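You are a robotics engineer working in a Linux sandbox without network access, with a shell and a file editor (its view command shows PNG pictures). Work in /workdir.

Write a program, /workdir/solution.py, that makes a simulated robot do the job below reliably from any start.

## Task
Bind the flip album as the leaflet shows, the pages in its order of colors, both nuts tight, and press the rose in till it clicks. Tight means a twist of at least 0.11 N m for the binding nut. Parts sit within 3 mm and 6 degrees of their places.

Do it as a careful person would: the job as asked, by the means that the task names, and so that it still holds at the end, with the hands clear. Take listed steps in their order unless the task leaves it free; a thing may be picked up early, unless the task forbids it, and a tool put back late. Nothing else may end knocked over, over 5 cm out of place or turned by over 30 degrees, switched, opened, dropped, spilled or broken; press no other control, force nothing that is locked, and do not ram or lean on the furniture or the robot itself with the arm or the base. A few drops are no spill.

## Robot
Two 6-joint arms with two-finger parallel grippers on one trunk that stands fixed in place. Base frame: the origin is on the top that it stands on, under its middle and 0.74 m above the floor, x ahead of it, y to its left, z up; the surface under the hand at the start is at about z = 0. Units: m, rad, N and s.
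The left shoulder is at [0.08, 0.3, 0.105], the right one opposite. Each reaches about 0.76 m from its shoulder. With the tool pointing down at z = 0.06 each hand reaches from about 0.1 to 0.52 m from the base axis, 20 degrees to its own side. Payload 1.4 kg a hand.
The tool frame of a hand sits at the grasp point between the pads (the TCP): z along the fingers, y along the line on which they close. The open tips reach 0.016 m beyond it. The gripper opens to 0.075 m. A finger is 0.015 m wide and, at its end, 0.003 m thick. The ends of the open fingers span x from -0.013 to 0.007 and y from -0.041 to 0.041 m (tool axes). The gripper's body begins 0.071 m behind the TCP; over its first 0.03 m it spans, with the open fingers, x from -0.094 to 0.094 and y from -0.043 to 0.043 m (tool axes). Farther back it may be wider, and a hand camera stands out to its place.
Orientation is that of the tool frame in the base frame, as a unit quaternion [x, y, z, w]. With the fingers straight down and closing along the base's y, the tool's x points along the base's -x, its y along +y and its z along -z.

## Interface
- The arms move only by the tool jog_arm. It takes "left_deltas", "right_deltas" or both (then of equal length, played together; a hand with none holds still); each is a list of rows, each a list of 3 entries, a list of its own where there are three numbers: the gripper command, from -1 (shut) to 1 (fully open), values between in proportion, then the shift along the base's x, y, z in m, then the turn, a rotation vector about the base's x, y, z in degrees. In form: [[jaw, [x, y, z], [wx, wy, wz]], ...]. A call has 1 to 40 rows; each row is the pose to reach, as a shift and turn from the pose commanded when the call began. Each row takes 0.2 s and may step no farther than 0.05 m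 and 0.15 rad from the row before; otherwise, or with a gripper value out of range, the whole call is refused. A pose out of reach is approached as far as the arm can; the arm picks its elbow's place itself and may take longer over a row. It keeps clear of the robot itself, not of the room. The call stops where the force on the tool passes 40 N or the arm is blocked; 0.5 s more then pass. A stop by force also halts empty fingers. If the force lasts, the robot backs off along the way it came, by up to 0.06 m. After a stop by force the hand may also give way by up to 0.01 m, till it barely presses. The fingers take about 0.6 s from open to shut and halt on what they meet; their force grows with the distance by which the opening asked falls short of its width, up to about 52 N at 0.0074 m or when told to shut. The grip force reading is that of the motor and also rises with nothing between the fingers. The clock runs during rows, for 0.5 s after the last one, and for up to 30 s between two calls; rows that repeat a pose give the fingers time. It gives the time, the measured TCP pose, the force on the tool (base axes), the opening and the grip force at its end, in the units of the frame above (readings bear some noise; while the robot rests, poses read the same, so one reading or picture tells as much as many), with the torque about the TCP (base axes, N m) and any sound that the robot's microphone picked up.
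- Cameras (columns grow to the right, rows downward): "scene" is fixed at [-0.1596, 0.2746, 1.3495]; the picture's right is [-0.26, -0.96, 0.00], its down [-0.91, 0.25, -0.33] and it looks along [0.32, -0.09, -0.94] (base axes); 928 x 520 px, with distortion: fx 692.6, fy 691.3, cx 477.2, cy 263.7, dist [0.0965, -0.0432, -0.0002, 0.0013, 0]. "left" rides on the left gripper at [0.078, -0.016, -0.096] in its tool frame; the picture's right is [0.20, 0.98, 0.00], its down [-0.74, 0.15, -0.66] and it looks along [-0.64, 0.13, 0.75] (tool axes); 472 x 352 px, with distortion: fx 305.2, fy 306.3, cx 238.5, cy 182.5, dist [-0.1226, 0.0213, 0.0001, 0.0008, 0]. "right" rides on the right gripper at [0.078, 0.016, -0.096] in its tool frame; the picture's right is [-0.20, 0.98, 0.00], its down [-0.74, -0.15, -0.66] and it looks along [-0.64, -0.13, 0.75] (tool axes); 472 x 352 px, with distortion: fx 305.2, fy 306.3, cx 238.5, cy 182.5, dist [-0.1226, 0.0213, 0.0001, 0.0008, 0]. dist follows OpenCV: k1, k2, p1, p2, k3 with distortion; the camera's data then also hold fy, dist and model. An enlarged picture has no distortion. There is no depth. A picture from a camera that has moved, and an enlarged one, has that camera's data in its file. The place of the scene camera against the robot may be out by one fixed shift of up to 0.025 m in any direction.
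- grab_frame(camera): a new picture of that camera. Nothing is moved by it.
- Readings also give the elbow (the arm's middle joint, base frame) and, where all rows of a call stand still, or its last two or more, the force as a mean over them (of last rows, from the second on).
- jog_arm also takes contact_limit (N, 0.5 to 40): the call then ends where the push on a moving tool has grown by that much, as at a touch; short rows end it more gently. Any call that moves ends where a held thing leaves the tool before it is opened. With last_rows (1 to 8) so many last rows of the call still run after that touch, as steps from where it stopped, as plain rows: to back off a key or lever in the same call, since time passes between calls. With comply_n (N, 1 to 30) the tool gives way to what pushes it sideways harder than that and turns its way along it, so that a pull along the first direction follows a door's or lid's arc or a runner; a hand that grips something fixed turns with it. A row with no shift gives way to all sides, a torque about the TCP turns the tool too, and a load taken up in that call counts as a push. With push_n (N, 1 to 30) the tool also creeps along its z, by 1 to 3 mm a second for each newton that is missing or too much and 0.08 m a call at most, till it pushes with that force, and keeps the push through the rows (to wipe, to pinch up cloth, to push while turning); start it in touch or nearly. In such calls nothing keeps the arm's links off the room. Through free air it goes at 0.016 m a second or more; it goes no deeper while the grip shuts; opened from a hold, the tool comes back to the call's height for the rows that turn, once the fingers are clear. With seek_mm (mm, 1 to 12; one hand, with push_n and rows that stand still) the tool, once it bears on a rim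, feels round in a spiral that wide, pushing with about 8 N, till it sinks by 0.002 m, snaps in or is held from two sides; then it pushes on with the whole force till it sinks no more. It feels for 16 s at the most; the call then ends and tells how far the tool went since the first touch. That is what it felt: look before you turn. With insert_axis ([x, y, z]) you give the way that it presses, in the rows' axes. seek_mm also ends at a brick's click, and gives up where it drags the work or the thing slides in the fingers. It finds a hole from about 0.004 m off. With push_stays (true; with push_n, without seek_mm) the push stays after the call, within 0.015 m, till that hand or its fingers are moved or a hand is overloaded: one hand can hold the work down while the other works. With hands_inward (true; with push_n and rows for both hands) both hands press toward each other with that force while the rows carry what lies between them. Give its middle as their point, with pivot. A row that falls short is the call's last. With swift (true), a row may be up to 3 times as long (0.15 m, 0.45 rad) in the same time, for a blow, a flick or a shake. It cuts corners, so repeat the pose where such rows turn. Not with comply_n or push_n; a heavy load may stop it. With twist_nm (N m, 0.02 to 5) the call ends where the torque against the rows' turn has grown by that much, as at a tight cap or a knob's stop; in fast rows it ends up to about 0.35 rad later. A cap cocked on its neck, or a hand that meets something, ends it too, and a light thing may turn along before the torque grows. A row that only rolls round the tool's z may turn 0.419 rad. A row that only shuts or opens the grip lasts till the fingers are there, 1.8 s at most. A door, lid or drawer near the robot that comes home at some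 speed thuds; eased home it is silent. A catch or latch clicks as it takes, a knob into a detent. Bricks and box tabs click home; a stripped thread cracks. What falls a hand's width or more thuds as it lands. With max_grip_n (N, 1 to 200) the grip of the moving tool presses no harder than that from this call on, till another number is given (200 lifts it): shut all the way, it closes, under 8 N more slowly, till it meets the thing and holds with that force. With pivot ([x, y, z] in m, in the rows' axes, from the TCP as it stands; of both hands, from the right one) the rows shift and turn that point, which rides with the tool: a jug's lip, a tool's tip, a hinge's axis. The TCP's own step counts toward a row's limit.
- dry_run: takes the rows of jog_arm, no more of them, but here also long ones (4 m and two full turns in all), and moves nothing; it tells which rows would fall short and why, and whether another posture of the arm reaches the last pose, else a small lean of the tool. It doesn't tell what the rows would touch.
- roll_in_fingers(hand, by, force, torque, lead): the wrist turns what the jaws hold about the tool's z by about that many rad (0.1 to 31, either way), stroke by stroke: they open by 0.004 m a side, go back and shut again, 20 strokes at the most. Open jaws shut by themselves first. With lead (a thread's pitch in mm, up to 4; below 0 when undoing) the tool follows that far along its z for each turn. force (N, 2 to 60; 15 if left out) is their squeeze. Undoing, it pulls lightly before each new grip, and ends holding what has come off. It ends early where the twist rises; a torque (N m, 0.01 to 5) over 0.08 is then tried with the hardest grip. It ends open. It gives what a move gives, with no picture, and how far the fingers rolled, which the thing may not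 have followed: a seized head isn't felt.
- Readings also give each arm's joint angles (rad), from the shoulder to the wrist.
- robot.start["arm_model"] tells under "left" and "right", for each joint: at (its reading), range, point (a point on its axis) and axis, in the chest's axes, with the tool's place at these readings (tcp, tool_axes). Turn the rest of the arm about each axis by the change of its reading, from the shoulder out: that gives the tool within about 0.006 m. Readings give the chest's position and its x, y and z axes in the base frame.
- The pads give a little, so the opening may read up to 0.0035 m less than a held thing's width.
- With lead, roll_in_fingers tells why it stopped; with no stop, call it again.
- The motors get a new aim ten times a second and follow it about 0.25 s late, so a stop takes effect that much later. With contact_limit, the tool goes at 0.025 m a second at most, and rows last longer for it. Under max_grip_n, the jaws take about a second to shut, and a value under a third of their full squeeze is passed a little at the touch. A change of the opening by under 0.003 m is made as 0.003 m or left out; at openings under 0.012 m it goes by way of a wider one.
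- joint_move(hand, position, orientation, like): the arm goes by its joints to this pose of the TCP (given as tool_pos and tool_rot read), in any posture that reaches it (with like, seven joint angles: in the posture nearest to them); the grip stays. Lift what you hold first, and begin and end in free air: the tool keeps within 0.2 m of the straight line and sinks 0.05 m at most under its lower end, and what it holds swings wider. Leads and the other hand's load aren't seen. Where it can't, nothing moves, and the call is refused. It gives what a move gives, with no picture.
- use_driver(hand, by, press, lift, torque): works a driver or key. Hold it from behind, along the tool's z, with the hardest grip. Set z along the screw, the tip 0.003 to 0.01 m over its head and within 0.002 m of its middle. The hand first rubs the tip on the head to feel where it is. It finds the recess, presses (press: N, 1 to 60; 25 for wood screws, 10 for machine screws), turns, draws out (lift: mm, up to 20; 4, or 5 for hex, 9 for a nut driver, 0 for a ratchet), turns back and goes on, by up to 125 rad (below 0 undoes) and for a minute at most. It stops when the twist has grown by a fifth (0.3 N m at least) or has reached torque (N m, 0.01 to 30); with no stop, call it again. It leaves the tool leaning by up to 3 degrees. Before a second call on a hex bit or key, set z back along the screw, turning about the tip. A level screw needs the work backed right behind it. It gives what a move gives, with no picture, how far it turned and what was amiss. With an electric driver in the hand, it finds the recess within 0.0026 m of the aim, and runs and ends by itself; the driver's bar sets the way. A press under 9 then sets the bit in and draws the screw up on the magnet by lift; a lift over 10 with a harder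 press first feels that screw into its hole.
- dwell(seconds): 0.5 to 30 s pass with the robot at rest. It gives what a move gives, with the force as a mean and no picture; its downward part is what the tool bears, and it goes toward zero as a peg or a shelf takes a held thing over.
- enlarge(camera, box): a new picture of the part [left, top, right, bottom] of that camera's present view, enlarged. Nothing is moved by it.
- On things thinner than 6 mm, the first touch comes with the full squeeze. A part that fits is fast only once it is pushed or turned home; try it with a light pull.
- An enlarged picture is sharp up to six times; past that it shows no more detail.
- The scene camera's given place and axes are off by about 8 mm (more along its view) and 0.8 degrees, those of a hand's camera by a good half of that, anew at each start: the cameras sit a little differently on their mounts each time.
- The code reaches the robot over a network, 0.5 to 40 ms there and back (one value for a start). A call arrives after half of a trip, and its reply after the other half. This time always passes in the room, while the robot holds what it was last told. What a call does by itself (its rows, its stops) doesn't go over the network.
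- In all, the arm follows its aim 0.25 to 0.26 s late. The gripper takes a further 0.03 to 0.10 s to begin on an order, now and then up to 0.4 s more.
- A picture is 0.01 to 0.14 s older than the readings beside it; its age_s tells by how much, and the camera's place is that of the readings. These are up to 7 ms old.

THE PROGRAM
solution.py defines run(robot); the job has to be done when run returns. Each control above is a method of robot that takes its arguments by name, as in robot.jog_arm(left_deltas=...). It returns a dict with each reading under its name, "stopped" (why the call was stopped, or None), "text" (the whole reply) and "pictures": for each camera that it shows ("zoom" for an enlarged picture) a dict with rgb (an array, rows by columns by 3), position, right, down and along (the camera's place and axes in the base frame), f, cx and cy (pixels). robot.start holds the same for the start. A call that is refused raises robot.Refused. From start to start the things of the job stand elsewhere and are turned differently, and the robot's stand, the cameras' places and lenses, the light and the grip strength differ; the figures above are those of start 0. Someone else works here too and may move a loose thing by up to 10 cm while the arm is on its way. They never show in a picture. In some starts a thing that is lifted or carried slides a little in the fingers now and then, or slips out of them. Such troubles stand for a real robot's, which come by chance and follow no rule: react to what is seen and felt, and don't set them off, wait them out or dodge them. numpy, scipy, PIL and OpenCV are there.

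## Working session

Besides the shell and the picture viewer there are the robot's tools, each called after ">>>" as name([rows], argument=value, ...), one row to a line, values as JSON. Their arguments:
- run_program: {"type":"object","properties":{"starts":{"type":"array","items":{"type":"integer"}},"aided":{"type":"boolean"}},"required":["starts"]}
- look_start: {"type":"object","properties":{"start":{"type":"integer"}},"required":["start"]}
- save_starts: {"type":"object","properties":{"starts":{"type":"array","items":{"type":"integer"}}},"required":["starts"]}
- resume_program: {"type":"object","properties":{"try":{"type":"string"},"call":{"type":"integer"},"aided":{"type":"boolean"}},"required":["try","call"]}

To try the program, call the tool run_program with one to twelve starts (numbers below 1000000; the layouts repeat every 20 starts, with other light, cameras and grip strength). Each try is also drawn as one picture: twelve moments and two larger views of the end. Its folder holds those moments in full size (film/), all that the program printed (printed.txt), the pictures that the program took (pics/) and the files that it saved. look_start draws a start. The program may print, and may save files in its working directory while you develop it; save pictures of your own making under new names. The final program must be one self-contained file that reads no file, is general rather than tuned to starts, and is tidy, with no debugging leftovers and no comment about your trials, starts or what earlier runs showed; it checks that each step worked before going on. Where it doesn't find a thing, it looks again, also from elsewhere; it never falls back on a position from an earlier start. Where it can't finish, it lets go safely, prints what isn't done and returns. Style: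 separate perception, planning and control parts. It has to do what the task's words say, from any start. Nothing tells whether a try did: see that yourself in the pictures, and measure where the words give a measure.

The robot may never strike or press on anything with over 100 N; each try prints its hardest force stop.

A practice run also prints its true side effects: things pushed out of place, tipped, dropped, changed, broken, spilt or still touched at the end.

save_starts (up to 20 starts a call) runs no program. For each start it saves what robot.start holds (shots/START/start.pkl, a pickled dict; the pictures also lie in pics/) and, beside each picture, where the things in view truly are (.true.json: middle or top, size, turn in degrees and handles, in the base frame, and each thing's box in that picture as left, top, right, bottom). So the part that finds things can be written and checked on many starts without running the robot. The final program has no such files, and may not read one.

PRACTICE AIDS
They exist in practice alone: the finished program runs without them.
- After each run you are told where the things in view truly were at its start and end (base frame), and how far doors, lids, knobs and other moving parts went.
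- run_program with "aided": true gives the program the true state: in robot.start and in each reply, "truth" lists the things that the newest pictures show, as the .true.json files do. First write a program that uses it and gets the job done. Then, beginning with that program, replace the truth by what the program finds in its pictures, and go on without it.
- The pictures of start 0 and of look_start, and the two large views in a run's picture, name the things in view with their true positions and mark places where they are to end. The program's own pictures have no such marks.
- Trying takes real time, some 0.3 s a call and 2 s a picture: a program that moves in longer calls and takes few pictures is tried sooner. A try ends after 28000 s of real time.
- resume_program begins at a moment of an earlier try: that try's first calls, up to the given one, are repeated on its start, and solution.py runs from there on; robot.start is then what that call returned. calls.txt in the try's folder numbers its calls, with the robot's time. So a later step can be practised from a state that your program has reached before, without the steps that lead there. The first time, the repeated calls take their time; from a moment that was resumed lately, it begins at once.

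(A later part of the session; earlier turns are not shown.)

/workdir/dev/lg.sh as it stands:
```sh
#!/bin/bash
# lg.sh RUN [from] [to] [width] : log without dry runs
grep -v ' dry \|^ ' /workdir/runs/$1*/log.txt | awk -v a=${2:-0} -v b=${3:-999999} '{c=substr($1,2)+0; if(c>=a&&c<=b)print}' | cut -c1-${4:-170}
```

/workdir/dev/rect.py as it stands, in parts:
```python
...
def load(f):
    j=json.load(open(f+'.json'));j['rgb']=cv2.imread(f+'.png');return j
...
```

```bash
cd /workdir && dev/lg.sh 039_start0 498 790 200
```

```text
c498 sight back 0.807 232 (-0.1 -0.3 -0.9 | -0.2 -0.3 -0.2) 5.273 0.3441
c498 layer front 0.8745 222 [0.3 0.1 -0.9 0.3 -0 -0.4] 0.4904
c498 == checkpoint tighten a nut
c500 !! jog_arm None {'hardest press of base, trunk or arm so far': '32 N', 'stops so far': 4}
c502 close nut 0.8235 38 0.7628 [0.3648 -0.1233 0.0187] 1.386 5.559
c503 !! jog_arm None {'hardest press of base, trunk or arm so far': '32 N', 'stops so far': 4}
c504 !! jog_arm None {'hardest press of base, trunk or arm so far': '32 N', 'stops so far': 4}
c505 !! jog_arm None {'hardest press of base, trunk or arm so far': '32 N', 'stops so far': 4}
c506 !! jog_arm None {'hardest press of base, trunk or arm so far': '32 N', 'stops so far': 4}
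c507 !! jog_arm None {'hardest press of base, trunk or arm so far': '32 N', 'stops so far': 4}
c508 !! jog_arm None {'hardest press of base, trunk or arm so far': '32 N', 'stops so far': 4}
c509 !! jog_arm None {'hardest press of base, trunk or arm so far': '32 N', 'stops so far': 4}
c510 !! jog_arm None {'hardest press of base, trunk or arm so far': '32 N', 'stops so far': 4}
c510 grip nut 9.189 0.021 14.5 (-0.5 -1.4 4.0 | 0.5 -0.4 -0.2)
c512 held 0.6759 26 (-0.2 0.3 -0.1 | -0.3 -0.3 0.0)
c512 held 0.6709 25 (-0.2 0.3 -0.1 | -0.0 -0.3 -0.0)
c512    moved (-0.2 0.3 -0.0 | -0.3 -0.3 0.0)
c513 !! jog_arm None {'hardest press of base, trunk or arm so far': '32 N', 'stops so far': 4}
c515 !! jog_arm None {'hardest press of base, trunk or arm so far': '32 N', 'stops so far': 4}
c516 !! jog_arm None {'hardest press of base, trunk or arm so far': '32 N', 'stops so far': 4}
c518 held 0.6364 23 (0.7 0.1 -0.8 | 0.3 1.8 -0.0)
c518 held 0.6572 24 (0.7 0.1 -0.7 | 0.4 1.6 0.0)
c518    moved (0.2 -0.0 0.1 | 0.4 1.6 0.0)
c518 posts 0.8424 169 (1.5 -0.2 -0.5 | 0.0 0.0 0.1)
c519 !! jog_arm None {'hardest press of base, trunk or arm so far': '32 N', 'stops so far': 4}
c520 !! jog_arm None {'hardest press of base, trunk or arm so far': '32 N', 'stops so far': 4}
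c521 !! jog_arm None {'hardest press of base, trunk or arm so far': '32 N', 'stops so far': 4}
c522 !! jog_arm None {'hardest press of base, trunk or arm so far': '32 N', 'stops so far': 4}
c522    hover [0 0.6 8.5]
c523 !! jog_arm None {'hardest press of base, trunk or arm so far': '32 N', 'stops so far': 4}
c524 !! jog_arm None {'hardest press of base, trunk or arm so far': '32 N', 'stops so far': 4}
c524    in [-0.1 1 5.2] [1.8 0.8 6.9]
c524 MISSED nut
c525 !! jog_arm None {'hardest press of base, trunk or arm so far': '32 N', 'stops so far': 4}
c527 !! jog_arm None {'hardest press of base, trunk or arm so far': '32 N', 'stops so far': 4}
c529 held 0.6389 22 (0.9 0.1 -1.0 | -0.2 -1.0 -0.0)
c529 held 0.6389 20 (0.7 0.1 -0.8 | -0.0 -1.8 0.0)
c529    moved (0.2 0.0 0.1 | -0.2 -1.0 -0.0)
c529 posts 0.8444 179 (0.9 -0.1 -0.3 | 0.0 -0.0 -0.4)
c530 !! jog_arm None {'hardest press of base, trunk or arm so far': '32 N', 'stops so far': 4}
c531 !! jog_arm None {'hardest press of base, trunk or arm so far': '32 N', 'stops so far': 4}
c531    hover [0.6 -0.1 8.7]
c532 !! jog_arm None {'hardest press of base, trunk or arm so far': '32 N', 'stops so far': 4}
c532    in [-0.0004 0.0257 0.3865] [0.2 0.5 1.8]
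c533 !! jog_arm None {'hardest press of base, trunk or arm so far': '32 N', 'stops so far': 4}
c534 !! jog_arm None {'hardest press of base, trunk or arm so far': '32 N', 'stops so far': 4}
c535 !! jog_arm None {'hardest press of base, trunk or arm so far': '32 N', 'stops so far': 4}
c537 !! jog_arm None {'hardest press of base, trunk or arm so far': '32 N', 'stops so far': 4}
c538 sight back 0.8582 204 (-0.3 1.8 0.1 | -0.2 -0.2 0.3) 5.284 0.2555
c539 close nut 0.6957 42 0.7101 [0.2912 0.261 0.0654] 2.706 52
c539 seated nut [0.1 -1.3 -1.2] 0
c539 == checkpoint nut on
c541 !! jog_arm None {'hardest press of base, trunk or arm so far': '32 N', 'stops so far': 4}
c542 album 0.8814 168 (-0.2 -0.6 -0.5 | 0.1 -0.0 0.6) album [0.264, 0.225] -111 t0 |  nut (-45 20) z54 rel 349 t0
c543 !! jog_arm None {'hardest press of base, trunk or arm so far': '32 N', 'stops so far': 4}
c544 !! jog_arm None {'hardest press of base, trunk or arm so far': '32 N', 'stops so far': 4}
c545 !! jog_arm None {'hardest press of base, trunk or arm so far': '32 N', 'stops so far': 4}
c546 !! jog_arm None {'hardest press of base, trunk or arm so far': '32 N', 'stops so far': 4}
c546    off (0.2 0.9 0.8 | -0.2 -0.1 0.1)
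c546 == checkpoint stroke
c547 !! jog_arm None {'hardest press of base, trunk or arm so far': '32 N', 'stops so far': 4}
c548 !! jog_arm None {'hardest press of base, trunk or arm so far': '32 N', 'stops so far': 4}
c549 !! jog_arm None {'hardest press of base, trunk or arm so far': '32 N', 'stops so far': 4}
c549    open [-1.8 1.3 -1.2] -2.051
c550 !! jog_arm None {'hardest press of base, trunk or arm so far': '32 N', 'stops so far': 4}
c552 !! jog_arm None {'hardest press of base, trunk or arm so far': '32 N', 'stops so far': 4}
c553 album 0.8732 168 (0.1 0.1 -0.3 | 0.1 -0.1 -0.2) album [0.264, 0.225] -111 t0 |  nut (-45 20) z53 rel 116 t0
c554 !! jog_arm None {'hardest press of base, trunk or arm so far': '32 N', 'stops so far': 4}
c555 !! jog_arm None {'hardest press of base, trunk or arm so far': '32 N', 'stops so far': 4}
c556 !! jog_arm None {'hardest press of base, trunk or arm so far': '32 N', 'stops so far': 4}
c556    off (0.4 0.3 -0.3 | -0.3 0.3 -0.0)
c556 == checkpoint stroke
c557 !! jog_arm None {'hardest press of base, trunk or arm so far': '32 N', 'stops so far': 4}
c558 !! jog_arm None {'hardest press of base, trunk or arm so far': '32 N', 'stops so far': 4}
c559 !! jog_arm None {'hardest press of base, trunk or arm so far': '32 N', 'stops so far': 4}
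c559    open [-3.2 0.7 -1.2] -0.6276
c560 !! jog_arm None {'hardest press of base, trunk or arm so far': '32 N', 'stops so far': 4}
c562 !! jog_arm None {'hardest press of base, trunk or arm so far': '32 N', 'stops so far': 4}
c563 album 0.8839 166 (-0.4 0.6 -0.2 | 0.1 -0.0 -0.4) album [0.265, 0.225] -112 t0 |  nut (-45 20) z53 rel 240 t0
c564 !! jog_arm None {'hardest press of base, trunk or arm so far': '32 N', 'stops so far': 4}
c565 !! jog_arm None {'hardest press of base, trunk or arm so far': '32 N', 'stops so far': 4}
c566 !! jog_arm None {'hardest press of base, trunk or arm so far': '32 N', 'stops so far': 4}
c567 !! jog_arm None {'hardest press of base, trunk or arm so far': '32 N', 'stops so far': 4}
c567    off (-0.0 0.4 0.3 | -0.4 -0.2 -0.3)
c567 == checkpoint stroke
c568 !! jog_arm None {'hardest press of base, trunk or arm so far': '32 N', 'stops so far': 4}
c569 !! jog_arm None {'hardest press of base, trunk or arm so far': '32 N', 'stops so far': 4}
c570 !! jog_arm None {'hardest press of base, trunk or arm so far': '32 N', 'stops so far': 4}
c570    open [-2.9 1.7 -2.8] -1.06
c571 !! jog_arm None {'hardest press of base, trunk or arm so far': '32 N', 'stops so far': 4}
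c573 !! jog_arm None {'hardest press of base, trunk or arm so far': '32 N', 'stops so far': 4}
c574 album 0.8808 171 (-0.2 0.1 -0.4 | 0.1 -0.0 -0.3) album [0.265, 0.225] -112 t0 |  nut (-45 20) z52 rel 3 t0
c575 !! jog_arm None {'hardest press of base, trunk or arm so far': '32 N', 'stops so far': 4}
c576 !! jog_arm None {'hardest press of base, trunk or arm so far': '32 N', 'stops so far': 4}
c577 !! jog_arm None {'hardest press of base, trunk or arm so far': '32 N', 'stops so far': 4}
c578 !! jog_arm None {'hardest press of base, trunk or arm so far': '32 N', 'stops so far': 4}
c578    off (0.6 0.6 0.7 | -0.2 0.2 -0.2)
c578 == checkpoint stroke
c579 !! jog_arm None {'hardest press of base, trunk or arm so far': '32 N', 'stops so far': 4}
c580 !! jog_arm None {'hardest press of base, trunk or arm so far': '32 N', 'stops so far': 4}
c581 !! jog_arm None {'hardest press of base, trunk or arm so far': '32 N', 'stops so far': 4}
c581    open [-2.1 1 -0.9] -1.994
c582 !! jog_arm None {'hardest press of base, trunk or arm so far': '32 N', 'stops so far': 4}
c584 !! jog_arm None {'hardest press of base, trunk or arm so far': '32 N', 'stops so far': 4}
c585 album 0.8555 168 (0.2 0.0 -0.2 | 0.1 -0.1 -0.2) album [0.265, 0.225] -112 t0 |  nut (-45 20) z51 rel 127 t0
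c586 !! jog_arm None {'hardest press of base, trunk or arm so far': '32 N', 'stops so far': 4}
c587 !! jog_arm None {'hardest press of base, trunk or arm so far': '32 N', 'stops so far': 4}
c588 !! jog_arm None {'hardest press of base, trunk or arm so far': '32 N', 'stops so far': 4}
c588    off (-0.7 1.0 0.6 | -0.1 0.0 -0.4)
c588 == checkpoint stroke
c589 !! jog_arm None {'hardest press of base, trunk or arm so far': '32 N', 'stops so far': 4}
c590 !! jog_arm None {'hardest press of base, trunk or arm so far': '32 N', 'stops so far': 4}
c591 !! jog_arm None {'hardest press of base, trunk or arm so far': '32 N', 'stops so far': 4}
c591    open [-1.3 1.2 0.3] -1.62
c592 !! jog_arm None {'hardest press of base, trunk or arm so far': '32 N', 'stops so far': 4}
c594 !! jog_arm None {'hardest press of base, trunk or arm so far': '32 N', 'stops so far': 4}
c595 album 0.8734 167 (-0.3 0.1 -0.2 | 0.1 -0.0 -0.0) album [0.265, 0.225] -112 t0 |  nut (-45 21) z51 rel 250 t0
c596 !! jog_arm None {'hardest press of base, trunk or arm so far': '32 N', 'stops so far': 4}
c597 !! jog_arm None {'hardest press of base, trunk or arm so far': '32 N', 'stops so far': 4}
c598 !! jog_arm None {'hardest press of base, trunk or arm so far': '32 N', 'stops so far': 4}
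c599 !! jog_arm None {'hardest press of base, trunk or arm so far': '32 N', 'stops so far': 4}
c599    off (-0.3 0.6 1.2 | -0.3 0.0 -0.2)
c599 == checkpoint stroke
c600 !! jog_arm None {'hardest press of base, trunk or arm so far': '32 N', 'stops so far': 4}
c601 !! jog_arm None {'hardest press of base, trunk or arm so far': '32 N', 'stops so far': 4}
c602 !! jog_arm None {'hardest press of base, trunk or arm so far': '32 N', 'stops so far': 4}
c602    open [-0.4 0.8 -1] -2.452
c603 !! jog_arm None {'hardest press of base, trunk or arm so far': '32 N', 'stops so far': 4}
c605 !! jog_arm None {'hardest press of base, trunk or arm so far': '32 N', 'stops so far': 4}
c606 album 0.9023 175 (-0.0 0.4 -0.0 | 0.1 -0.1 -0.1) album [0.265, 0.225] -113 t0 |  nut (-45 20) z50 rel 16 t0
c607 !! jog_arm None {'hardest press of base, trunk or arm so far': '32 N', 'stops so far': 4}
c608 !! jog_arm None {'hardest press of base, trunk or arm so far': '32 N', 'stops so far': 4}
c609 !! jog_arm None {'hardest press of base, trunk or arm so far': '32 N', 'stops so far': 4}
c610 !! jog_arm None {'hardest press of base, trunk or arm so far': '32 N', 'stops so far': 4}
c610    off (-0.2 -0.5 -0.3 | 0.0 -0.1 0.1)
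c610 == checkpoint stroke
c611 !! jog_arm None {'hardest press of base, trunk or arm so far': '32 N', 'stops so far': 4}
c612 !! jog_arm None {'hardest press of base, trunk or arm so far': '32 N', 'stops so far': 4}
c613 !! jog_arm None {'hardest press of base, trunk or arm so far': '32 N', 'stops so far': 4}
c613    roll 2.722 tw 0 -0.06 [-1.2 2.4 23.4] 0.0206 -4.2 
c614 !! jog_arm None {'hardest press of base, trunk or arm so far': '32 N', 'stops so far': 4}
c614    roll 1.34 tw 0.1 0.04 [1 -1 23.1] 0.0204 -5.269 
c615 !! jog_arm None {'hardest press of base, trunk or arm so far': '32 N', 'stops so far': 4}
c615    roll -0.001953 tw 0.07 0.01 [-4.4 -4.2 21.7] 0.0204 -8.157 
c616 !! jog_arm None {'hardest press of base, trunk or arm so far': '32 N', 'stops so far': 4}
c617 !! jog_arm None {'hardest press of base, trunk or arm so far': '32 N', 'stops so far': 4}
c618 !! jog_arm None {'hardest press of base, trunk or arm so far': '32 N', 'stops so far': 4}
c618    eased [-0.1 -0.4 1.4] -4.825
c619 !! jog_arm None {'hardest press of base, trunk or arm so far': '32 N', 'stops so far': 4}
c619    open [1.6 -1.6 1.6] -5.537
c620 !! jog_arm None {'hardest press of base, trunk or arm so far': '32 N', 'stops so far': 4}
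c622 !! jog_arm None {'hardest press of base, trunk or arm so far': '32 N', 'stops so far': 4}
c623 album 0.8947 170 (-0.7 0.4 -0.3 | 0.1 -0.1 -0.4) album [0.266, 0.225] -113 t0 |  nut (-45 20) z50 rel 150 t0
c624 !! jog_arm None {'hardest press of base, trunk or arm so far': '32 N', 'stops so far': 4}
c625 !! jog_arm None {'hardest press of base, trunk or arm so far': '32 N', 'stops so far': 4}
c626 !! jog_arm None {'hardest press of base, trunk or arm so far': '32 N', 'stops so far': 4}
c626    off (-0.4 -0.1 -0.1 | -0.1 -0.3 -0.3)
c626 == checkpoint stroke
c627 !! jog_arm None {'hardest press of base, trunk or arm so far': '32 N', 'stops so far': 4}
c628 !! jog_arm None {'hardest press of base, trunk or arm so far': '32 N', 'stops so far': 4}
c629 !! jog_arm None {'hardest press of base, trunk or arm so far': '32 N', 'stops so far': 4}
c629    roll 2.722 tw 0.05 -0.01 [-3.1 2.7 23.1] 0.0204 -3.003 
c630 !! jog_arm None {'hardest press of base, trunk or arm so far': '32 N', 'stops so far': 4}
c630    roll 1.341 tw 0.09 0.03 [0.2 -0.8 24.5] 0.0204 -4.118 
c631 !! jog_arm None {'hardest press of base, trunk or arm so far': '32 N', 'stops so far': 4}
c631    roll -0.003203 tw 0.06 0 [-3.8 -4.5 21.6] 0.0204 -6.141 
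c632 !! jog_arm None {'hardest press of base, trunk or arm so far': '32 N', 'stops so far': 4}
c633 !! jog_arm None {'hardest press of base, trunk or arm so far': '32 N', 'stops so far': 4}
c633    eased [0.5 0.5 1.7] -3.337
c634 !! jog_arm None {'hardest press of base, trunk or arm so far': '32 N', 'stops so far': 4}
c634    open [-0.5 1.2 0.2] -3.899
c635 !! jog_arm None {'hardest press of base, trunk or arm so far': '32 N', 'stops so far': 4}
c637 !! jog_arm None {'hardest press of base, trunk or arm so far': '32 N', 'stops so far': 4}
c638 album 0.8911 172 (-0.8 1.0 -0.3 | 0.0 -0.1 -0.6) album [0.268, 0.226] -113 t0 |  nut (-44 20) z49 rel 270 t0
c639 !! jog_arm None {'hardest press of base, trunk or arm so far': '32 N', 'stops so far': 4}
c640 !! jog_arm None {'hardest press of base, trunk or arm so far': '32 N', 'stops so far': 4}
c641 !! jog_arm None {'hardest press of base, trunk or arm so far': '32 N', 'stops so far': 4}
c641    off (-0.6 0.2 -0.1 | 0.1 -0.1 -0.3)
c641 == checkpoint stroke
c642 !! jog_arm None {'hardest press of base, trunk or arm so far': '32 N', 'stops so far': 4}
c643 !! jog_arm None {'hardest press of base, trunk or arm so far': '32 N', 'stops so far': 4}
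c644 !! jog_arm None {'hardest press of base, trunk or arm so far': '32 N', 'stops so far': 4}
c644    roll 2.73 tw 0.05 -0.01 [-2.4 2.4 23.1] 0.0205 -3.299 
c645 !! jog_arm None {'hardest press of base, trunk or arm so far': '32 N', 'stops so far': 4}
c645    roll 1.343 tw 0.07 0.01 [-0.1 -0.3 24.2] 0.0204 -3.938 
c646 !! jog_arm None {'hardest press of base, trunk or arm so far': '32 N', 'stops so far': 4}
c646    roll -0.005055 tw 0.06 0 [-4 -4.6 21.6] 0.0204 -6.789 
c647 !! jog_arm None {'hardest press of base, trunk or arm so far': '32 N', 'stops so far': 4}
c648 !! jog_arm None {'hardest press of base, trunk or arm so far': '32 N', 'stops so far': 4}
c649 !! jog_arm None {'hardest press of base, trunk or arm so far': '32 N', 'stops so far': 4}
c649    eased [-0.7 0.5 0.4] -3.528
c650 !! jog_arm None {'hardest press of base, trunk or arm so far': '32 N', 'stops so far': 4}
c650    open [0 0.2 1.3] -3.991
c651 !! jog_arm None {'hardest press of base, trunk or arm so far': '32 N', 'stops so far': 4}
c653 !! jog_arm None {'hardest press of base, trunk or arm so far': '32 N', 'stops so far': 4}
c654 album 0.8857 171 (-1.1 0.6 -0.1 | 0.0 -0.0 0.1) album [0.269, 0.226] -113 t0 |  nut (-45 20) z49 rel 30 t0
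c655 !! jog_arm None {'hardest press of base, trunk or arm so far': '32 N', 'stops so far': 4}
c656 !! jog_arm None {'hardest press of base, trunk or arm so far': '32 N', 'stops so far': 4}
c657 !! jog_arm None {'hardest press of base, trunk or arm so far': '32 N', 'stops so far': 4}
c657    off (-0.4 -0.1 -0.3 | 0.2 -0.3 0.2)
c657 == checkpoint stroke
c658 !! jog_arm None {'hardest press of base, trunk or arm so far': '32 N', 'stops so far': 4}
c659 !! jog_arm None {'hardest press of base, trunk or arm so far': '32 N', 'stops so far': 4}
c660 !! jog_arm stopped in row 8 (left hand): the torque grew by the amount asked; the commanded pose is now the measured one {'hardest press of base, trunk or arm so far': '32 N', 'stops so far': 4, 
c661 !! jog_arm None {'hardest press of base, trunk or arm so far': '32 N', 'stops so far': 4}
c662 !! jog_arm None {'hardest press of base, trunk or arm so far': '32 N', 'stops so far': 4}
c663    roll 3.073 tw 0.17 0.11 [-2.9 4.6 24.6] 0.0207 -4.149 album [0.27, 0.225] -115 t0 |  nut (-46 20) z49 rel 330 t0
c664 !! jog_arm None {'hardest press of base, trunk or arm so far': '32 N', 'stops so far': 4}
c665    roll 2.92 tw 0.2 0.14 [-1 5.3 26.3] 0.0207 -6.278 album [0.27, 0.225] -115 t0 |  nut (-45 20) z48 rel 322 t0
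c666 !! jog_arm None {'hardest press of base, trunk or arm so far': '32 N', 'stops so far': 4}
c667    roll 2.775 tw 0.23 0.17 [-0.7 3.6 26.6] 0.0208 -6.481 album [0.27, 0.225] -115 t0 |  nut (-45 20) z48 rel 315 t0
c668 !! jog_arm None {'hardest press of base, trunk or arm so far': '32 N', 'stops so far': 4}
c669    roll 2.626 tw 0.25 0.19 [-1.3 3.6 25.2] 0.021 -8.375 album [0.27, 0.225] -115 t0 |  nut (-45 20) z48 rel 312 t0
c670 !! jog_arm None {'hardest press of base, trunk or arm so far': '32 N', 'stops so far': 4}
c671    roll 2.464 tw 0.13 0.07 [-0.9 1.8 26.4] 0.0211 -10.4 album [0.27, 0.224] -116 t0 |  nut (-45 19) z48 rel 312 t0
c672 !! jog_arm None {'hardest press of base, trunk or arm so far': '32 N', 'stops so far': 4}
c673 !! jog_arm None {'hardest press of base, trunk or arm so far': '32 N', 'stops so far': 4}
c674 !! jog_arm None {'hardest press of base, trunk or arm so far': '32 N', 'stops so far': 4}
c674    eased [-0.2 0 2] -7.125
c675 !! jog_arm None {'hardest press of base, trunk or arm so far': '32 N', 'stops so far': 4}
c675    open [0.9 0.4 0.6] -6.54
c676 !! jog_arm None {'hardest press of base, trunk or arm so far': '32 N', 'stops so far': 4}
c678 !! jog_arm None {'hardest press of base, trunk or arm so far': '32 N', 'stops so far': 4}
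c679 album 0.8371 169 (0.7 0.9 0.1 | 0.0 0.0 -2.7) album [0.269, 0.225] -116 t0 |  nut (-45 21) z49 rel 311 t0
c680 !! jog_arm None {'hardest press of base, trunk or arm so far': '32 N', 'stops so far': 4}
c681 !! jog_arm None {'hardest press of base, trunk or arm so far': '32 N', 'stops so far': 4}
c682 !! jog_arm None {'hardest press of base, trunk or arm so far': '32 N', 'stops so far': 4}
c682    off (0.7 0.6 -0.2 | 0.1 -0.0 0.2)
c682 == checkpoint stroke
c683 !! jog_arm None {'hardest press of base, trunk or arm so far': '32 N', 'stops so far': 4}
c684 !! jog_arm None {'hardest press of base, trunk or arm so far': '32 N', 'stops so far': 4}
c685 !! jog_arm None {'hardest press of base, trunk or arm so far': '32 N', 'stops so far': 4}
c686    roll 3.957 tw 0.1 0.04 [-5.9 4.2 24.3] 0.0208 -6.285 album [0.27, 0.224] -117 t0 |  nut (-45 20) z48 rel 311 t0
c687 !! jog_arm None {'hardest press of base, trunk or arm so far': '32 N', 'stops so far': 4}
c687    roll 3.811 tw 0.07 0.01 [-4.1 4.4 25.9] 0.0205 -8.603 
c688 !! jog_arm stopped in row 3 (left hand): the torque grew by the amount asked; the commanded pose is now the measured one {'hardest press of base, trunk or arm so far': '32 N', 'stops so far': 4, 
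c689 !! jog_arm None {'hardest press of base, trunk or arm so far': '32 N', 'stops so far': 4}
c690 !! jog_arm None {'hardest press of base, trunk or arm so far': '32 N', 'stops so far': 4}
c691    roll 3.629 tw 0.18 0.12 [-3.9 5.4 23.3] 0.0208 -10.9 album [0.271, 0.221] -116 t0 |  nut (-45 20) z48 rel 306 t0
c692 !! jog_arm None {'hardest press of base, trunk or arm so far': '32 N', 'stops so far': 4}
c693 !! jog_arm None {'hardest press of base, trunk or arm so far': '32 N', 'stops so far': 4}
c694 !! jog_arm None {'hardest press of base, trunk or arm so far': '32 N', 'stops so far': 4}
c694    eased [-0.1 0.3 2.1] -6.64
c695 !! jog_arm None {'hardest press of base, trunk or arm so far': '32 N', 'stops so far': 4}
c695    open [-0.6 0.3 1.4] -7.283
c696 !! jog_arm None {'hardest press of base, trunk or arm so far': '32 N', 'stops so far': 4}
c698 !! jog_arm None {'hardest press of base, trunk or arm so far': '32 N', 'stops so far': 4}
c699 album 0.8345 166 (3.5 3.0 -0.3 | -0.0 -0.0 -0.4) album [0.271, 0.221] -116 t0 |  nut (-45 20) z49 rel 304 t0
c700 !! jog_arm None {'hardest press of base, trunk or arm so far': '32 N', 'stops so far': 4}
c701 !! jog_arm None {'hardest press of base, trunk or arm so far': '32 N', 'stops so far': 4}
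c702 !! jog_arm None {'hardest press of base, trunk or arm so far': '32 N', 'stops so far': 4}
c703 !! jog_arm None {'hardest press of base, trunk or arm so far': '32 N', 'stops so far': 4}
c703    off (0.1 0.4 0.7 | -0.4 0.1 -0.1)
c703 == checkpoint stroke
c704 !! jog_arm None {'hardest press of base, trunk or arm so far': '32 N', 'stops so far': 4}
c705 !! jog_arm None {'hardest press of base, trunk or arm so far': '32 N', 'stops so far': 4}
c706 !! jog_arm None {'hardest press of base, trunk or arm so far': '32 N', 'stops so far': 4}
c707    roll 3.975 tw 0.22 0.16 [-4 4.4 24.3] 0.0208 -5.91 album [0.272, 0.221] -117 t0 |  nut (-45 20) z48 rel 303 t0
c708 !! jog_arm None {'hardest press of base, trunk or arm so far': '32 N', 'stops so far': 4}
c709    roll 3.815 tw 0.09 0.03 [-5.2 4.3 25] 0.0209 -8.756 album [0.272, 0.22] -117 t0 |  nut (-45 20) z48 rel 302 t0
c710 !! jog_arm None {'hardest press of base, trunk or arm so far': '32 N', 'stops so far': 4}
c711    roll 3.663 tw 0.07 0.01 [-5 5.2 25.5] 0.0207 -11.05 album [0.272, 0.22] -117 t0 |  nut (-45 21) z48 rel 301 t0
c712 !! jog_arm None {'hardest press of base, trunk or arm so far': '32 N', 'stops so far': 4}
c713 !! jog_arm None {'hardest press of base, trunk or arm so far': '32 N', 'stops so far': 4}
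c714 !! jog_arm None {'hardest press of base, trunk or arm so far': '32 N', 'stops so far': 4}
c715 !! jog_arm None {'hardest press of base, trunk or arm so far': '32 N', 'stops so far': 4}
c715    eased [0 -0.4 -0.2] -6.491
c716 !! jog_arm None {'hardest press of base, trunk or arm so far': '32 N', 'stops so far': 4}
c716    open [-1.2 0.1 -0.3] -8.021
c717 !! jog_arm None {'hardest press of base, trunk or arm so far': '32 N', 'stops so far': 4}
c719 !! jog_arm None {'hardest press of base, trunk or arm so far': '32 N', 'stops so far': 4}
c720 album 0.8405 168 (0.9 1.2 0.0 | -0.0 -0.0 -0.7) album [0.272, 0.22] -117 t0 |  nut (-46 19) z49 rel 302 t0
c721 !! jog_arm None {'hardest press of base, trunk or arm so far': '32 N', 'stops so far': 4}
c722 !! jog_arm None {'hardest press of base, trunk or arm so far': '32 N', 'stops so far': 4}
c723 !! jog_arm None {'hardest press of base, trunk or arm so far': '32 N', 'stops so far': 4}
c723    off (-0.2 0.2 0.3 | -0.0 0.2 -0.0)
c723 == checkpoint stroke
c724 !! jog_arm None {'hardest press of base, trunk or arm so far': '32 N', 'stops so far': 4}
c725 !! jog_arm None {'hardest press of base, trunk or arm so far': '32 N', 'stops so far': 4}
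c726 !! jog_arm None {'hardest press of base, trunk or arm so far': '32 N', 'stops so far': 4}
c727    roll 3.987 tw 0.27 0.21 [-5.5 4.5 23.8] 0.0206 -5.489 album [0.272, 0.22] -118 t0 |  nut (-46 20) z48 rel 297 t0
c728 !! jog_arm None {'hardest press of base, trunk or arm so far': '32 N', 'stops so far': 4}
c729    roll 3.834 tw 0.23 0.17 [-5.1 4.2 24.6] 0.021 -7.843 album [0.272, 0.22] -118 t0 |  nut (-45 20) z48 rel 296 t0
c730 !! jog_arm None {'hardest press of base, trunk or arm so far': '32 N', 'stops so far': 4}
c731    roll 3.672 tw 0.1 0.04 [-5.4 5.7 25.6] 0.0209 -10.53 album [0.273, 0.219] -118 t0 |  nut (-45 20) z48 rel 296 t0
c732 !! jog_arm None {'hardest press of base, trunk or arm so far': '32 N', 'stops so far': 4}
c733 !! jog_arm None {'hardest press of base, trunk or arm so far': '32 N', 'stops so far': 4}
c734 !! jog_arm None {'hardest press of base, trunk or arm so far': '32 N', 'stops so far': 4}
c735 !! jog_arm None {'hardest press of base, trunk or arm so far': '32 N', 'stops so far': 4}
c735    eased [-0.6 -0.7 1.2] -6.088
c736 !! jog_arm None {'hardest press of base, trunk or arm so far': '32 N', 'stops so far': 4}
c736    open [-2.1 0.2 0] -7.594
c737 !! jog_arm None {'hardest press of base, trunk or arm so far': '32 N', 'stops so far': 4}
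c739 !! jog_arm None {'hardest press of base, trunk or arm so far': '32 N', 'stops so far': 4}
c740 album 0.8265 166 (0.0 -0.5 0.1 | -0.0 -0.0 -0.3) album [0.271, 0.221] -117 t0 |  nut (-44 20) z49 rel 296 t0
c741 !! jog_arm None {'hardest press of base, trunk or arm so far': '32 N', 'stops so far': 4}
c742 !! jog_arm None {'hardest press of base, trunk or arm so far': '32 N', 'stops so far': 4}
c743 !! jog_arm None {'hardest press of base, trunk or arm so far': '32 N', 'stops so far': 4}
c744 !! jog_arm None {'hardest press of base, trunk or arm so far': '32 N', 'stops so far': 4}
c744    off (0.0 0.0 1.0 | -0.2 0.1 -0.5)
c744 == checkpoint stroke
c745 !! jog_arm None {'hardest press of base, trunk or arm so far': '32 N', 'stops so far': 4}
c746 !! jog_arm None {'hardest press of base, trunk or arm so far': '32 N', 'stops so far': 4}
c747 !! jog_arm None {'hardest press of base, trunk or arm so far': '32 N', 'stops so far': 4}
c748    roll 3.99 tw 0.26 0.2 [-5.8 5.4 24.4] 0.0204 -5.744 album [0.272, 0.22] -118 t0 |  nut (-45 20) z48 rel 295 t0
c749 !! jog_arm None {'hardest press of base, trunk or arm so far': '32 N', 'stops so far': 4}
c750    roll 3.834 tw 0.24 0.18 [-4.7 4.5 24.7] 0.0209 -7.859 album [0.272, 0.219] -118 t0 |  nut (-46 20) z48 rel 292 t0
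c751 !! jog_arm None {'hardest press of base, trunk or arm so far': '32 N', 'stops so far': 4}
c752    roll 3.685 tw 0.17 0.11 [-4.7 6.2 25.9] 0.021 -9.989 album [0.272, 0.219] -119 t0 |  nut (-46 20) z48 rel 292 t0
c753 !! jog_arm None {'hardest press of base, trunk or arm so far': '32 N', 'stops so far': 4}
c754 !! jog_arm None {'hardest press of base, trunk or arm so far': '32 N', 'stops so far': 4}
c755 !! jog_arm None {'hardest press of base, trunk or arm so far': '32 N', 'stops so far': 4}
c756 !! jog_arm None {'hardest press of base, trunk or arm so far': '32 N', 'stops so far': 4}
c756    eased [-0.5 0.1 -0.2] -5.03
c757 !! jog_arm None {'hardest press of base, trunk or arm so far': '32 N', 'stops so far': 4}
c757    open [-0.3 0.7 -0.2] -6.869
c758 !! jog_arm None {'hardest press of base, trunk or arm so far': '32 N', 'stops so far': 4}
c760 !! jog_arm None {'hardest press of base, trunk or arm so far': '32 N', 'stops so far': 4}
c761 album 0.865 174 (0.5 0.7 -0.1 | 0.0 -0.0 -1.6) album [0.272, 0.22] -119 t0 |  nut (-44 20) z49 rel 292 t0
c762 !! jog_arm None {'hardest press of base, trunk or arm so far': '32 N', 'stops so far': 4}
c763 !! jog_arm None {'hardest press of base, trunk or arm so far': '32 N', 'stops so far': 4}
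c764 !! jog_arm None {'hardest press of base, trunk or arm so far': '32 N', 'stops so far': 4}
c764    off (0.2 0.9 -0.3 | -0.1 -0.1 0.1)
c764 == checkpoint stroke
c765 !! jog_arm None {'hardest press of base, trunk or arm so far': '32 N', 'stops so far': 4}
c766 !! jog_arm None {'hardest press of base, trunk or arm so far': '32 N', 'stops so far': 4}
c767 !! jog_arm None {'hardest press of base, trunk or arm so far': '32 N', 'stops so far': 4}
c768    roll 3.978 tw 0.18 0.12 [-5.6 4.7 23.2] 0.0205 -6.249 album [0.272, 0.219] -119 t0 |  nut (-44 20) z48 rel 292 t0
c769 !! jog_arm None {'hardest press of base, trunk or arm so far': '32 N', 'stops so far': 4}
c770    roll 3.835 tw 0.24 0.18 [-5.3 4.3 25] 0.0207 -8.284 album [0.272, 0.218] -120 t0 |  nut (-45 20) z48 rel 292 t0
c771 !! jog_arm None {'hardest press of base, trunk or arm so far': '32 N', 'stops so far': 4}
c772    roll 3.684 tw 0.13 0.07 [-3.7 5.1 25.1] 0.021 -10.84 album [0.273, 0.218] -120 t0 |  nut (-45 20) z48 rel 291 t0
c773 !! jog_arm None {'hardest press of base, trunk or arm so far': '32 N', 'stops so far': 4}
c774 !! jog_arm None {'hardest press of base, trunk or arm so far': '32 N', 'stops so far': 4}
c775 !! jog_arm None {'hardest press of base, trunk or arm so far': '32 N', 'stops so far': 4}
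c775    eased [-1.1 -0.6 1.1] -6.668
c776 !! jog_arm None {'hardest press of base, trunk or arm so far': '32 N', 'stops so far': 4}
c776    open [-0.3 0.2 0.9] -7.858
c777 !! jog_arm None {'hardest press of base, trunk or arm so far': '32 N', 'stops so far': 4}
c779 !! jog_arm None {'hardest press of base, trunk or arm so far': '32 N', 'stops so far': 4}
c780 album 0.8372 171 (1.1 1.2 0.0 | -0.0 -0.0 -1.4) album [0.272, 0.218] -120 t0 |  nut (-45 20) z49 rel 291 t0
c781 !! jog_arm None {'hardest press of base, trunk or arm so far': '32 N', 'stops so far': 4}
c782 !! jog_arm None {'hardest press of base, trunk or arm so far': '32 N', 'stops so far': 4}
c783 !! jog_arm None {'hardest press of base, trunk or arm so far': '32 N', 'stops so far': 4}
c783    off (0.9 0.2 0.6 | 0.2 0.1 0.0)
c783 == checkpoint stroke
c784 !! jog_arm None {'hardest press of base, trunk or arm so far': '32 N', 'stops so far': 4}
c785 !! jog_arm None {'hardest press of base, trunk or arm so far': '32 N', 'stops so far': 4}
c786 !! jog_arm None {'hardest press of base, trunk or arm so far': '32 N', 'stops so far': 4}
c787    roll 3.965 tw 0.09 0.03 [-5.4 5 22.6] 0.0205 -6.177 album [0.273, 0.217] -120 t0 |  nut (-45 20) z48 rel 290 t0
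c788 !! jog_arm None {'hardest press of base, trunk or arm so far': '32 N', 'stops so far': 4}
c789    roll 3.834 tw 0.29 0.23 [-6.3 3.9 26.5] 0.0207 -8.106 album [0.273, 0.217] -121 t0 |  nut (-45 21) z48 rel 290 t0
c790 !! jog_arm None {'hardest press of base, trunk or arm so far': '32 N', 'stops so far': 4}
```

```bash
cd /workdir && cat > dev/lg.sh <<'E'
#!/bin/bash
# lg.sh RUN [from] [to] [width] : log without dry runs
d=/workdir/runs/$1; [ -d $d ] || d=$(ls -d /workdir/runs/$1* | head -1)
grep -v ' dry \|^ \|None {.hardest press' $d/log.txt | awk -v a=${2:-0} -v b=${3:-999999} '{c=substr($1,2)+0; if(c>=a&&c<=b)print}' | cut -c1-${4:-150}
E
for s in 0 1 2 3 4 5 6 7 8 9 10 11; do echo "== $s"; grep 'hardest press' runs/039_start$s/log.txt | sed "s/'sounds.*//" | awk '{k=$0; sub(/^c[0-9]+ /,"",k); if(k!=p)print; p=k}' | cut -c1-260| head -8; done
```

```text
== 0
c64 !! jog_arm stopped in row 3 (right hand): the arm was blocked (forearm on something outside); the commanded pose is now the measured one {'the right forearm leant on something, up to 36 N': '', 'hardest press of base, trunk or arm so far': '32 N', 'stops s
c67 !! jog_arm None {'the right forearm leant on something, up to 10 N': '', 'hardest press of base, trunk or arm so far': '32 N', 'stops so far': 2}
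c71 !! jog_arm stopped in row 3 (right hand): the arm was blocked; the commanded pose is now the measured one {'the right forearm leant on something, up to 22 N': '', 'hardest press of base, trunk or arm so far': '32 N', 'stops so far': 3, 'stopped in row 3 (r
c74 !! jog_arm stopped in row 4 (right hand): the arm was blocked; the commanded pose is now the measured one {'the right upper arm leant on something, up to 19 N': '', 'hardest press of base, trunk or arm so far': '32 N', 'stops so far': 4, 'stopped in row 4 
c77 !! jog_arm None {'hardest press of base, trunk or arm so far': '32 N', 'stops so far': 4}
c660 !! jog_arm stopped in row 8 (left hand): the torque grew by the amount asked; the commanded pose is now the measured one {'hardest press of base, trunk or arm so far': '32 N', 'stops so far': 4, 'stopped in row 8 (left hand)': 'the torque grew by the amou
c661 !! jog_arm None {'hardest press of base, trunk or arm so far': '32 N', 'stops so far': 4}
c688 !! jog_arm stopped in row 3 (left hand): the torque grew by the amount asked; the commanded pose is now the measured one {'hardest press of base, trunk or arm so far': '32 N', 'stops so far': 4, 'stopped in row 3 (left hand)': 'the torque grew by the amou
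== 1
== 2
== 3
== 4
== 5
c64 !! jog_arm stopped in row 3 (right hand): the arm was blocked (upper arm on something outside); the commanded pose is now the measured one {'the right upper arm leant on something, up to 44 N': '', 'hardest press of base, trunk or arm so far': '43 N', 'sto
c67 !! jog_arm None {'the right forearm leant on something, up to 9 N': '', 'hardest press of base, trunk or arm so far': '43 N', 'stops so far': 2}
c71 !! jog_arm stopped in row 3 (right hand): the arm was blocked; the commanded pose is now the measured one {'the right forearm leant on something, up to 17 N': '', 'hardest press of base, trunk or arm so far': '43 N', 'stops so far': 3, 'stopped in row 3 (r
c74 !! jog_arm stopped in row 4 (right hand): the arm was blocked; the commanded pose is now the measured one {'the right upper arm leant on something, up to 22 N': '', 'hardest press of base, trunk or arm so far': '43 N', 'stops so far': 4, 'stopped in row 4 
c77 !! jog_arm None {'hardest press of base, trunk or arm so far': '43 N', 'stops so far': 4}
== 6
== 7
== 8
c64 !! jog_arm stopped in row 3 (right hand): the arm was blocked (forearm on something outside); the commanded pose is now the measured one {'the right forearm leant on something, up to 42 N': '', 'hardest press of base, trunk or arm so far': '41 N', 'stops s
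c67 !! jog_arm None {'the right forearm leant on something, up to 16 N': '', 'hardest press of base, trunk or arm so far': '41 N', 'stops so far': 2}
c71 !! jog_arm stopped in row 3 (right hand): the arm was blocked; the commanded pose is now the measured one {'the right forearm leant on something, up to 26 N': '', 'hardest press of base, trunk or arm so far': '41 N', 'stops so far': 3, 'stopped in row 3 (r
c74 !! jog_arm stopped in row 3 (right hand): the arm was blocked; the commanded pose is now the measured one {'the right upper arm leant on something, up to 28 N': '', 'hardest press of base, trunk or arm so far': '41 N', 'stops so far': 4, 'stopped in row 3 
c77 !! jog_arm None {'hardest press of base, trunk or arm so far': '41 N', 'stops so far': 4}
== 9
c79 !! jog_arm stopped in row 19 (right hand): the arm was blocked (upper arm on something outside); the commanded pose is now the measured one {'the right upper arm leant on something, up to 44 N': '', 'hardest press of base, trunk or arm so far': '44 N', 'st
c82 !! jog_arm None {'the right upper arm leant on something, up to 10 N': '', 'hardest press of base, trunk or arm so far': '44 N', 'stops so far': 3}
c86 !! jog_arm None {'hardest press of base, trunk or arm so far': '44 N', 'stops so far': 3}
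c654 !! jog_arm stopped in row 9 (left hand): the torque grew by the amount asked; the commanded pose is now the measured one {'hardest press of base, trunk or arm so far': '44 N', 'stops so far': 3, 'stopped in row 9 (left hand)': 'the torque grew by the amou
c655 !! jog_arm None {'hardest press of base, trunk or arm so far': '44 N', 'stops so far': 3}
c824 !! jog_arm stopped in row 10 (left hand): the torque grew by the amount asked; the commanded pose is now the measured one {'hardest press of base, trunk or arm so far': '44 N', 'stops so far': 3, 'stopped in row 10 (left hand)': 'the torque grew by the am
c825 !! jog_arm None {'hardest press of base, trunk or arm so far': '44 N', 'stops so far': 3}
== 10
== 11
```

```bash
cd /workdir && grep -n 'blocked\|leant' runs/039_start5/log.txt | cut -c1-420 | head -4; sed -n 58,80p runs/039_start5/calls.txt | cut -c1-150; ls runs/039_start5/film; python3 - <<'E'
import pickle,numpy as np
for s,calls in ((5,(58,61,64,67,71,74,77)),(9,(73,76,79,82,86))):
    st,J=pickle.load(open(f'runs/039_start{s}/jogs.pkl','rb'))
    for c,n,k,r in J:
        if c in calls: print(s,c,r['right_tool_pos'],r['right_joint angles'],r['right_elbow'],r['stopped'])
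E
```

```text
2:c61 !! jog_arm stopped in row 12 (right hand): the arm was blocked; the commanded pose is now the measured one {'the right upper arm leant on something, up to 14 N': '', 'stops so far': 1, 'stopped in row 12 (right hand)': 'the arm was blocked; the commanded pose is now the measured one'}
3:c64 !! jog_arm stopped in row 3 (right hand): the arm was blocked (upper arm on something outside); the commanded pose is now the measured one {'the right upper arm leant on something, up to 44 N': '', 'hardest press of base, trunk or arm so far': '43 N', 'stops so far': 2, 'stopped in row 3 (right hand)': 'the arm was blocked (upper arm on something outside); the commanded pose is now the measured one'}
4:c67 !! jog_arm None {'the right forearm leant on something, up to 9 N': '', 'hardest press of base, trunk or arm so far': '43 N', 'stops so far': 2}
5:c71 !! jog_arm stopped in row 3 (right hand): the arm was blocked; the commanded pose is now the measured one {'the right forearm leant on something, up to 17 N': '', 'hardest press of base, trunk or arm so far': '43 N', 'stops so far': 3, 'stopped in row 3 (right hand)': 'the arm was blocked; the commanded pose is now the measured one'}
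58 53.6 s grab_frame
59 53.6 s dry_run
60 53.7 s dry_run
61 56.5 s jog_arm
62 56.5 s dry_run
63 56.5 s dry_run
64 57.6 s jog_arm
65 57.6 s dry_run
66 57.7 s dry_run
67 59.4 s jog_arm
68 59.4 s grab_frame
69 59.4 s dry_run
70 59.5 s dry_run
71 60.5 s jog_arm
72 60.5 s dry_run
73 60.6 s dry_run
74 61.7 s jog_arm
75 61.7 s dry_run
76 61.8 s dry_run
77 65.5 s jog_arm
78 65.5 s grab_frame
79 79.4 s dry_run
80 82.0 s jog_arm
00_0s.png
01_12s.png
02_35s.png
03_46s.png
04_58s.png
05_79s.png
06_97s.png
07_114s.png
08_127s.png
09_144s.png
10_174s.png
11_190s.png
5 61 [0.0356, -0.1655, 0.1442] [1.726, -0.471, 0.0, 2.091, 1.388, 1.583, 0.124] [0.075, -0.3988, 0.3398] stopped in row 12 (right hand): the arm was blocked; the commanded pose is now the measured one
5 64 [0.0365, -0.1748, 0.1264] [1.749, -0.475, 0.0, 2.168, 1.361, 1.597, 0.12] [0.078, -0.399, 0.34] stopped in row 3 (right hand): the arm was blocked (upper arm on something outside); the commanded pose is now the measured one
5 67 [0.0018, -0.1651, 0.1466] [1.841, -0.475, 0.0, 2.084, 1.381, 1.585, 0.532] [0.0872, -0.3969, 0.34] None
5 71 [0.0175, -0.1591, 0.1456] [1.731, -0.471, 0.0, 2.087, 1.375, 1.581, 0.504] [0.0761, -0.3991, 0.3399] stopped in row 3 (right hand): the arm was blocked; the commanded pose is now the measured one
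5 74 [0.0384, -0.1563, 0.1404] [1.595, -0.468, 0.0, 2.107, 1.363, 1.58, 0.461] [0.062, -0.399, 0.3411] stopped in row 4 (right hand): the arm was blocked; the commanded pose is now the measured one
5 77 [0.2171, -0.2537, 0.1442] [0.169, -0.403, 0.0, 2.056, 1.344, 1.587, 0.515] [-0.0229, -0.314, 0.3479] None
9 79 [0.1199, -0.1234, 0.0933] [1.318, -0.45, 0.0, 2.29, 1.019, 1.543, -0.426] [0.036, -0.3922, 0.3431] stopped in row 19 (right hand): the arm was blocked (upper arm on something outside); the commanded pose is now the measured one
9 82 [0.1292, -0.0973, 0.1214] [1.391, -0.363, 0.0, 2.136, 1.121, 1.552, -0.925] [0.0471, -0.373, 0.352] None
9 86 [0.3931, -0.2972, 0.1273] [0.009, 0.419, 0.0, 1.309, 1.421, 1.573, 0.009] [0.187, -0.2987, 0.346] None
```

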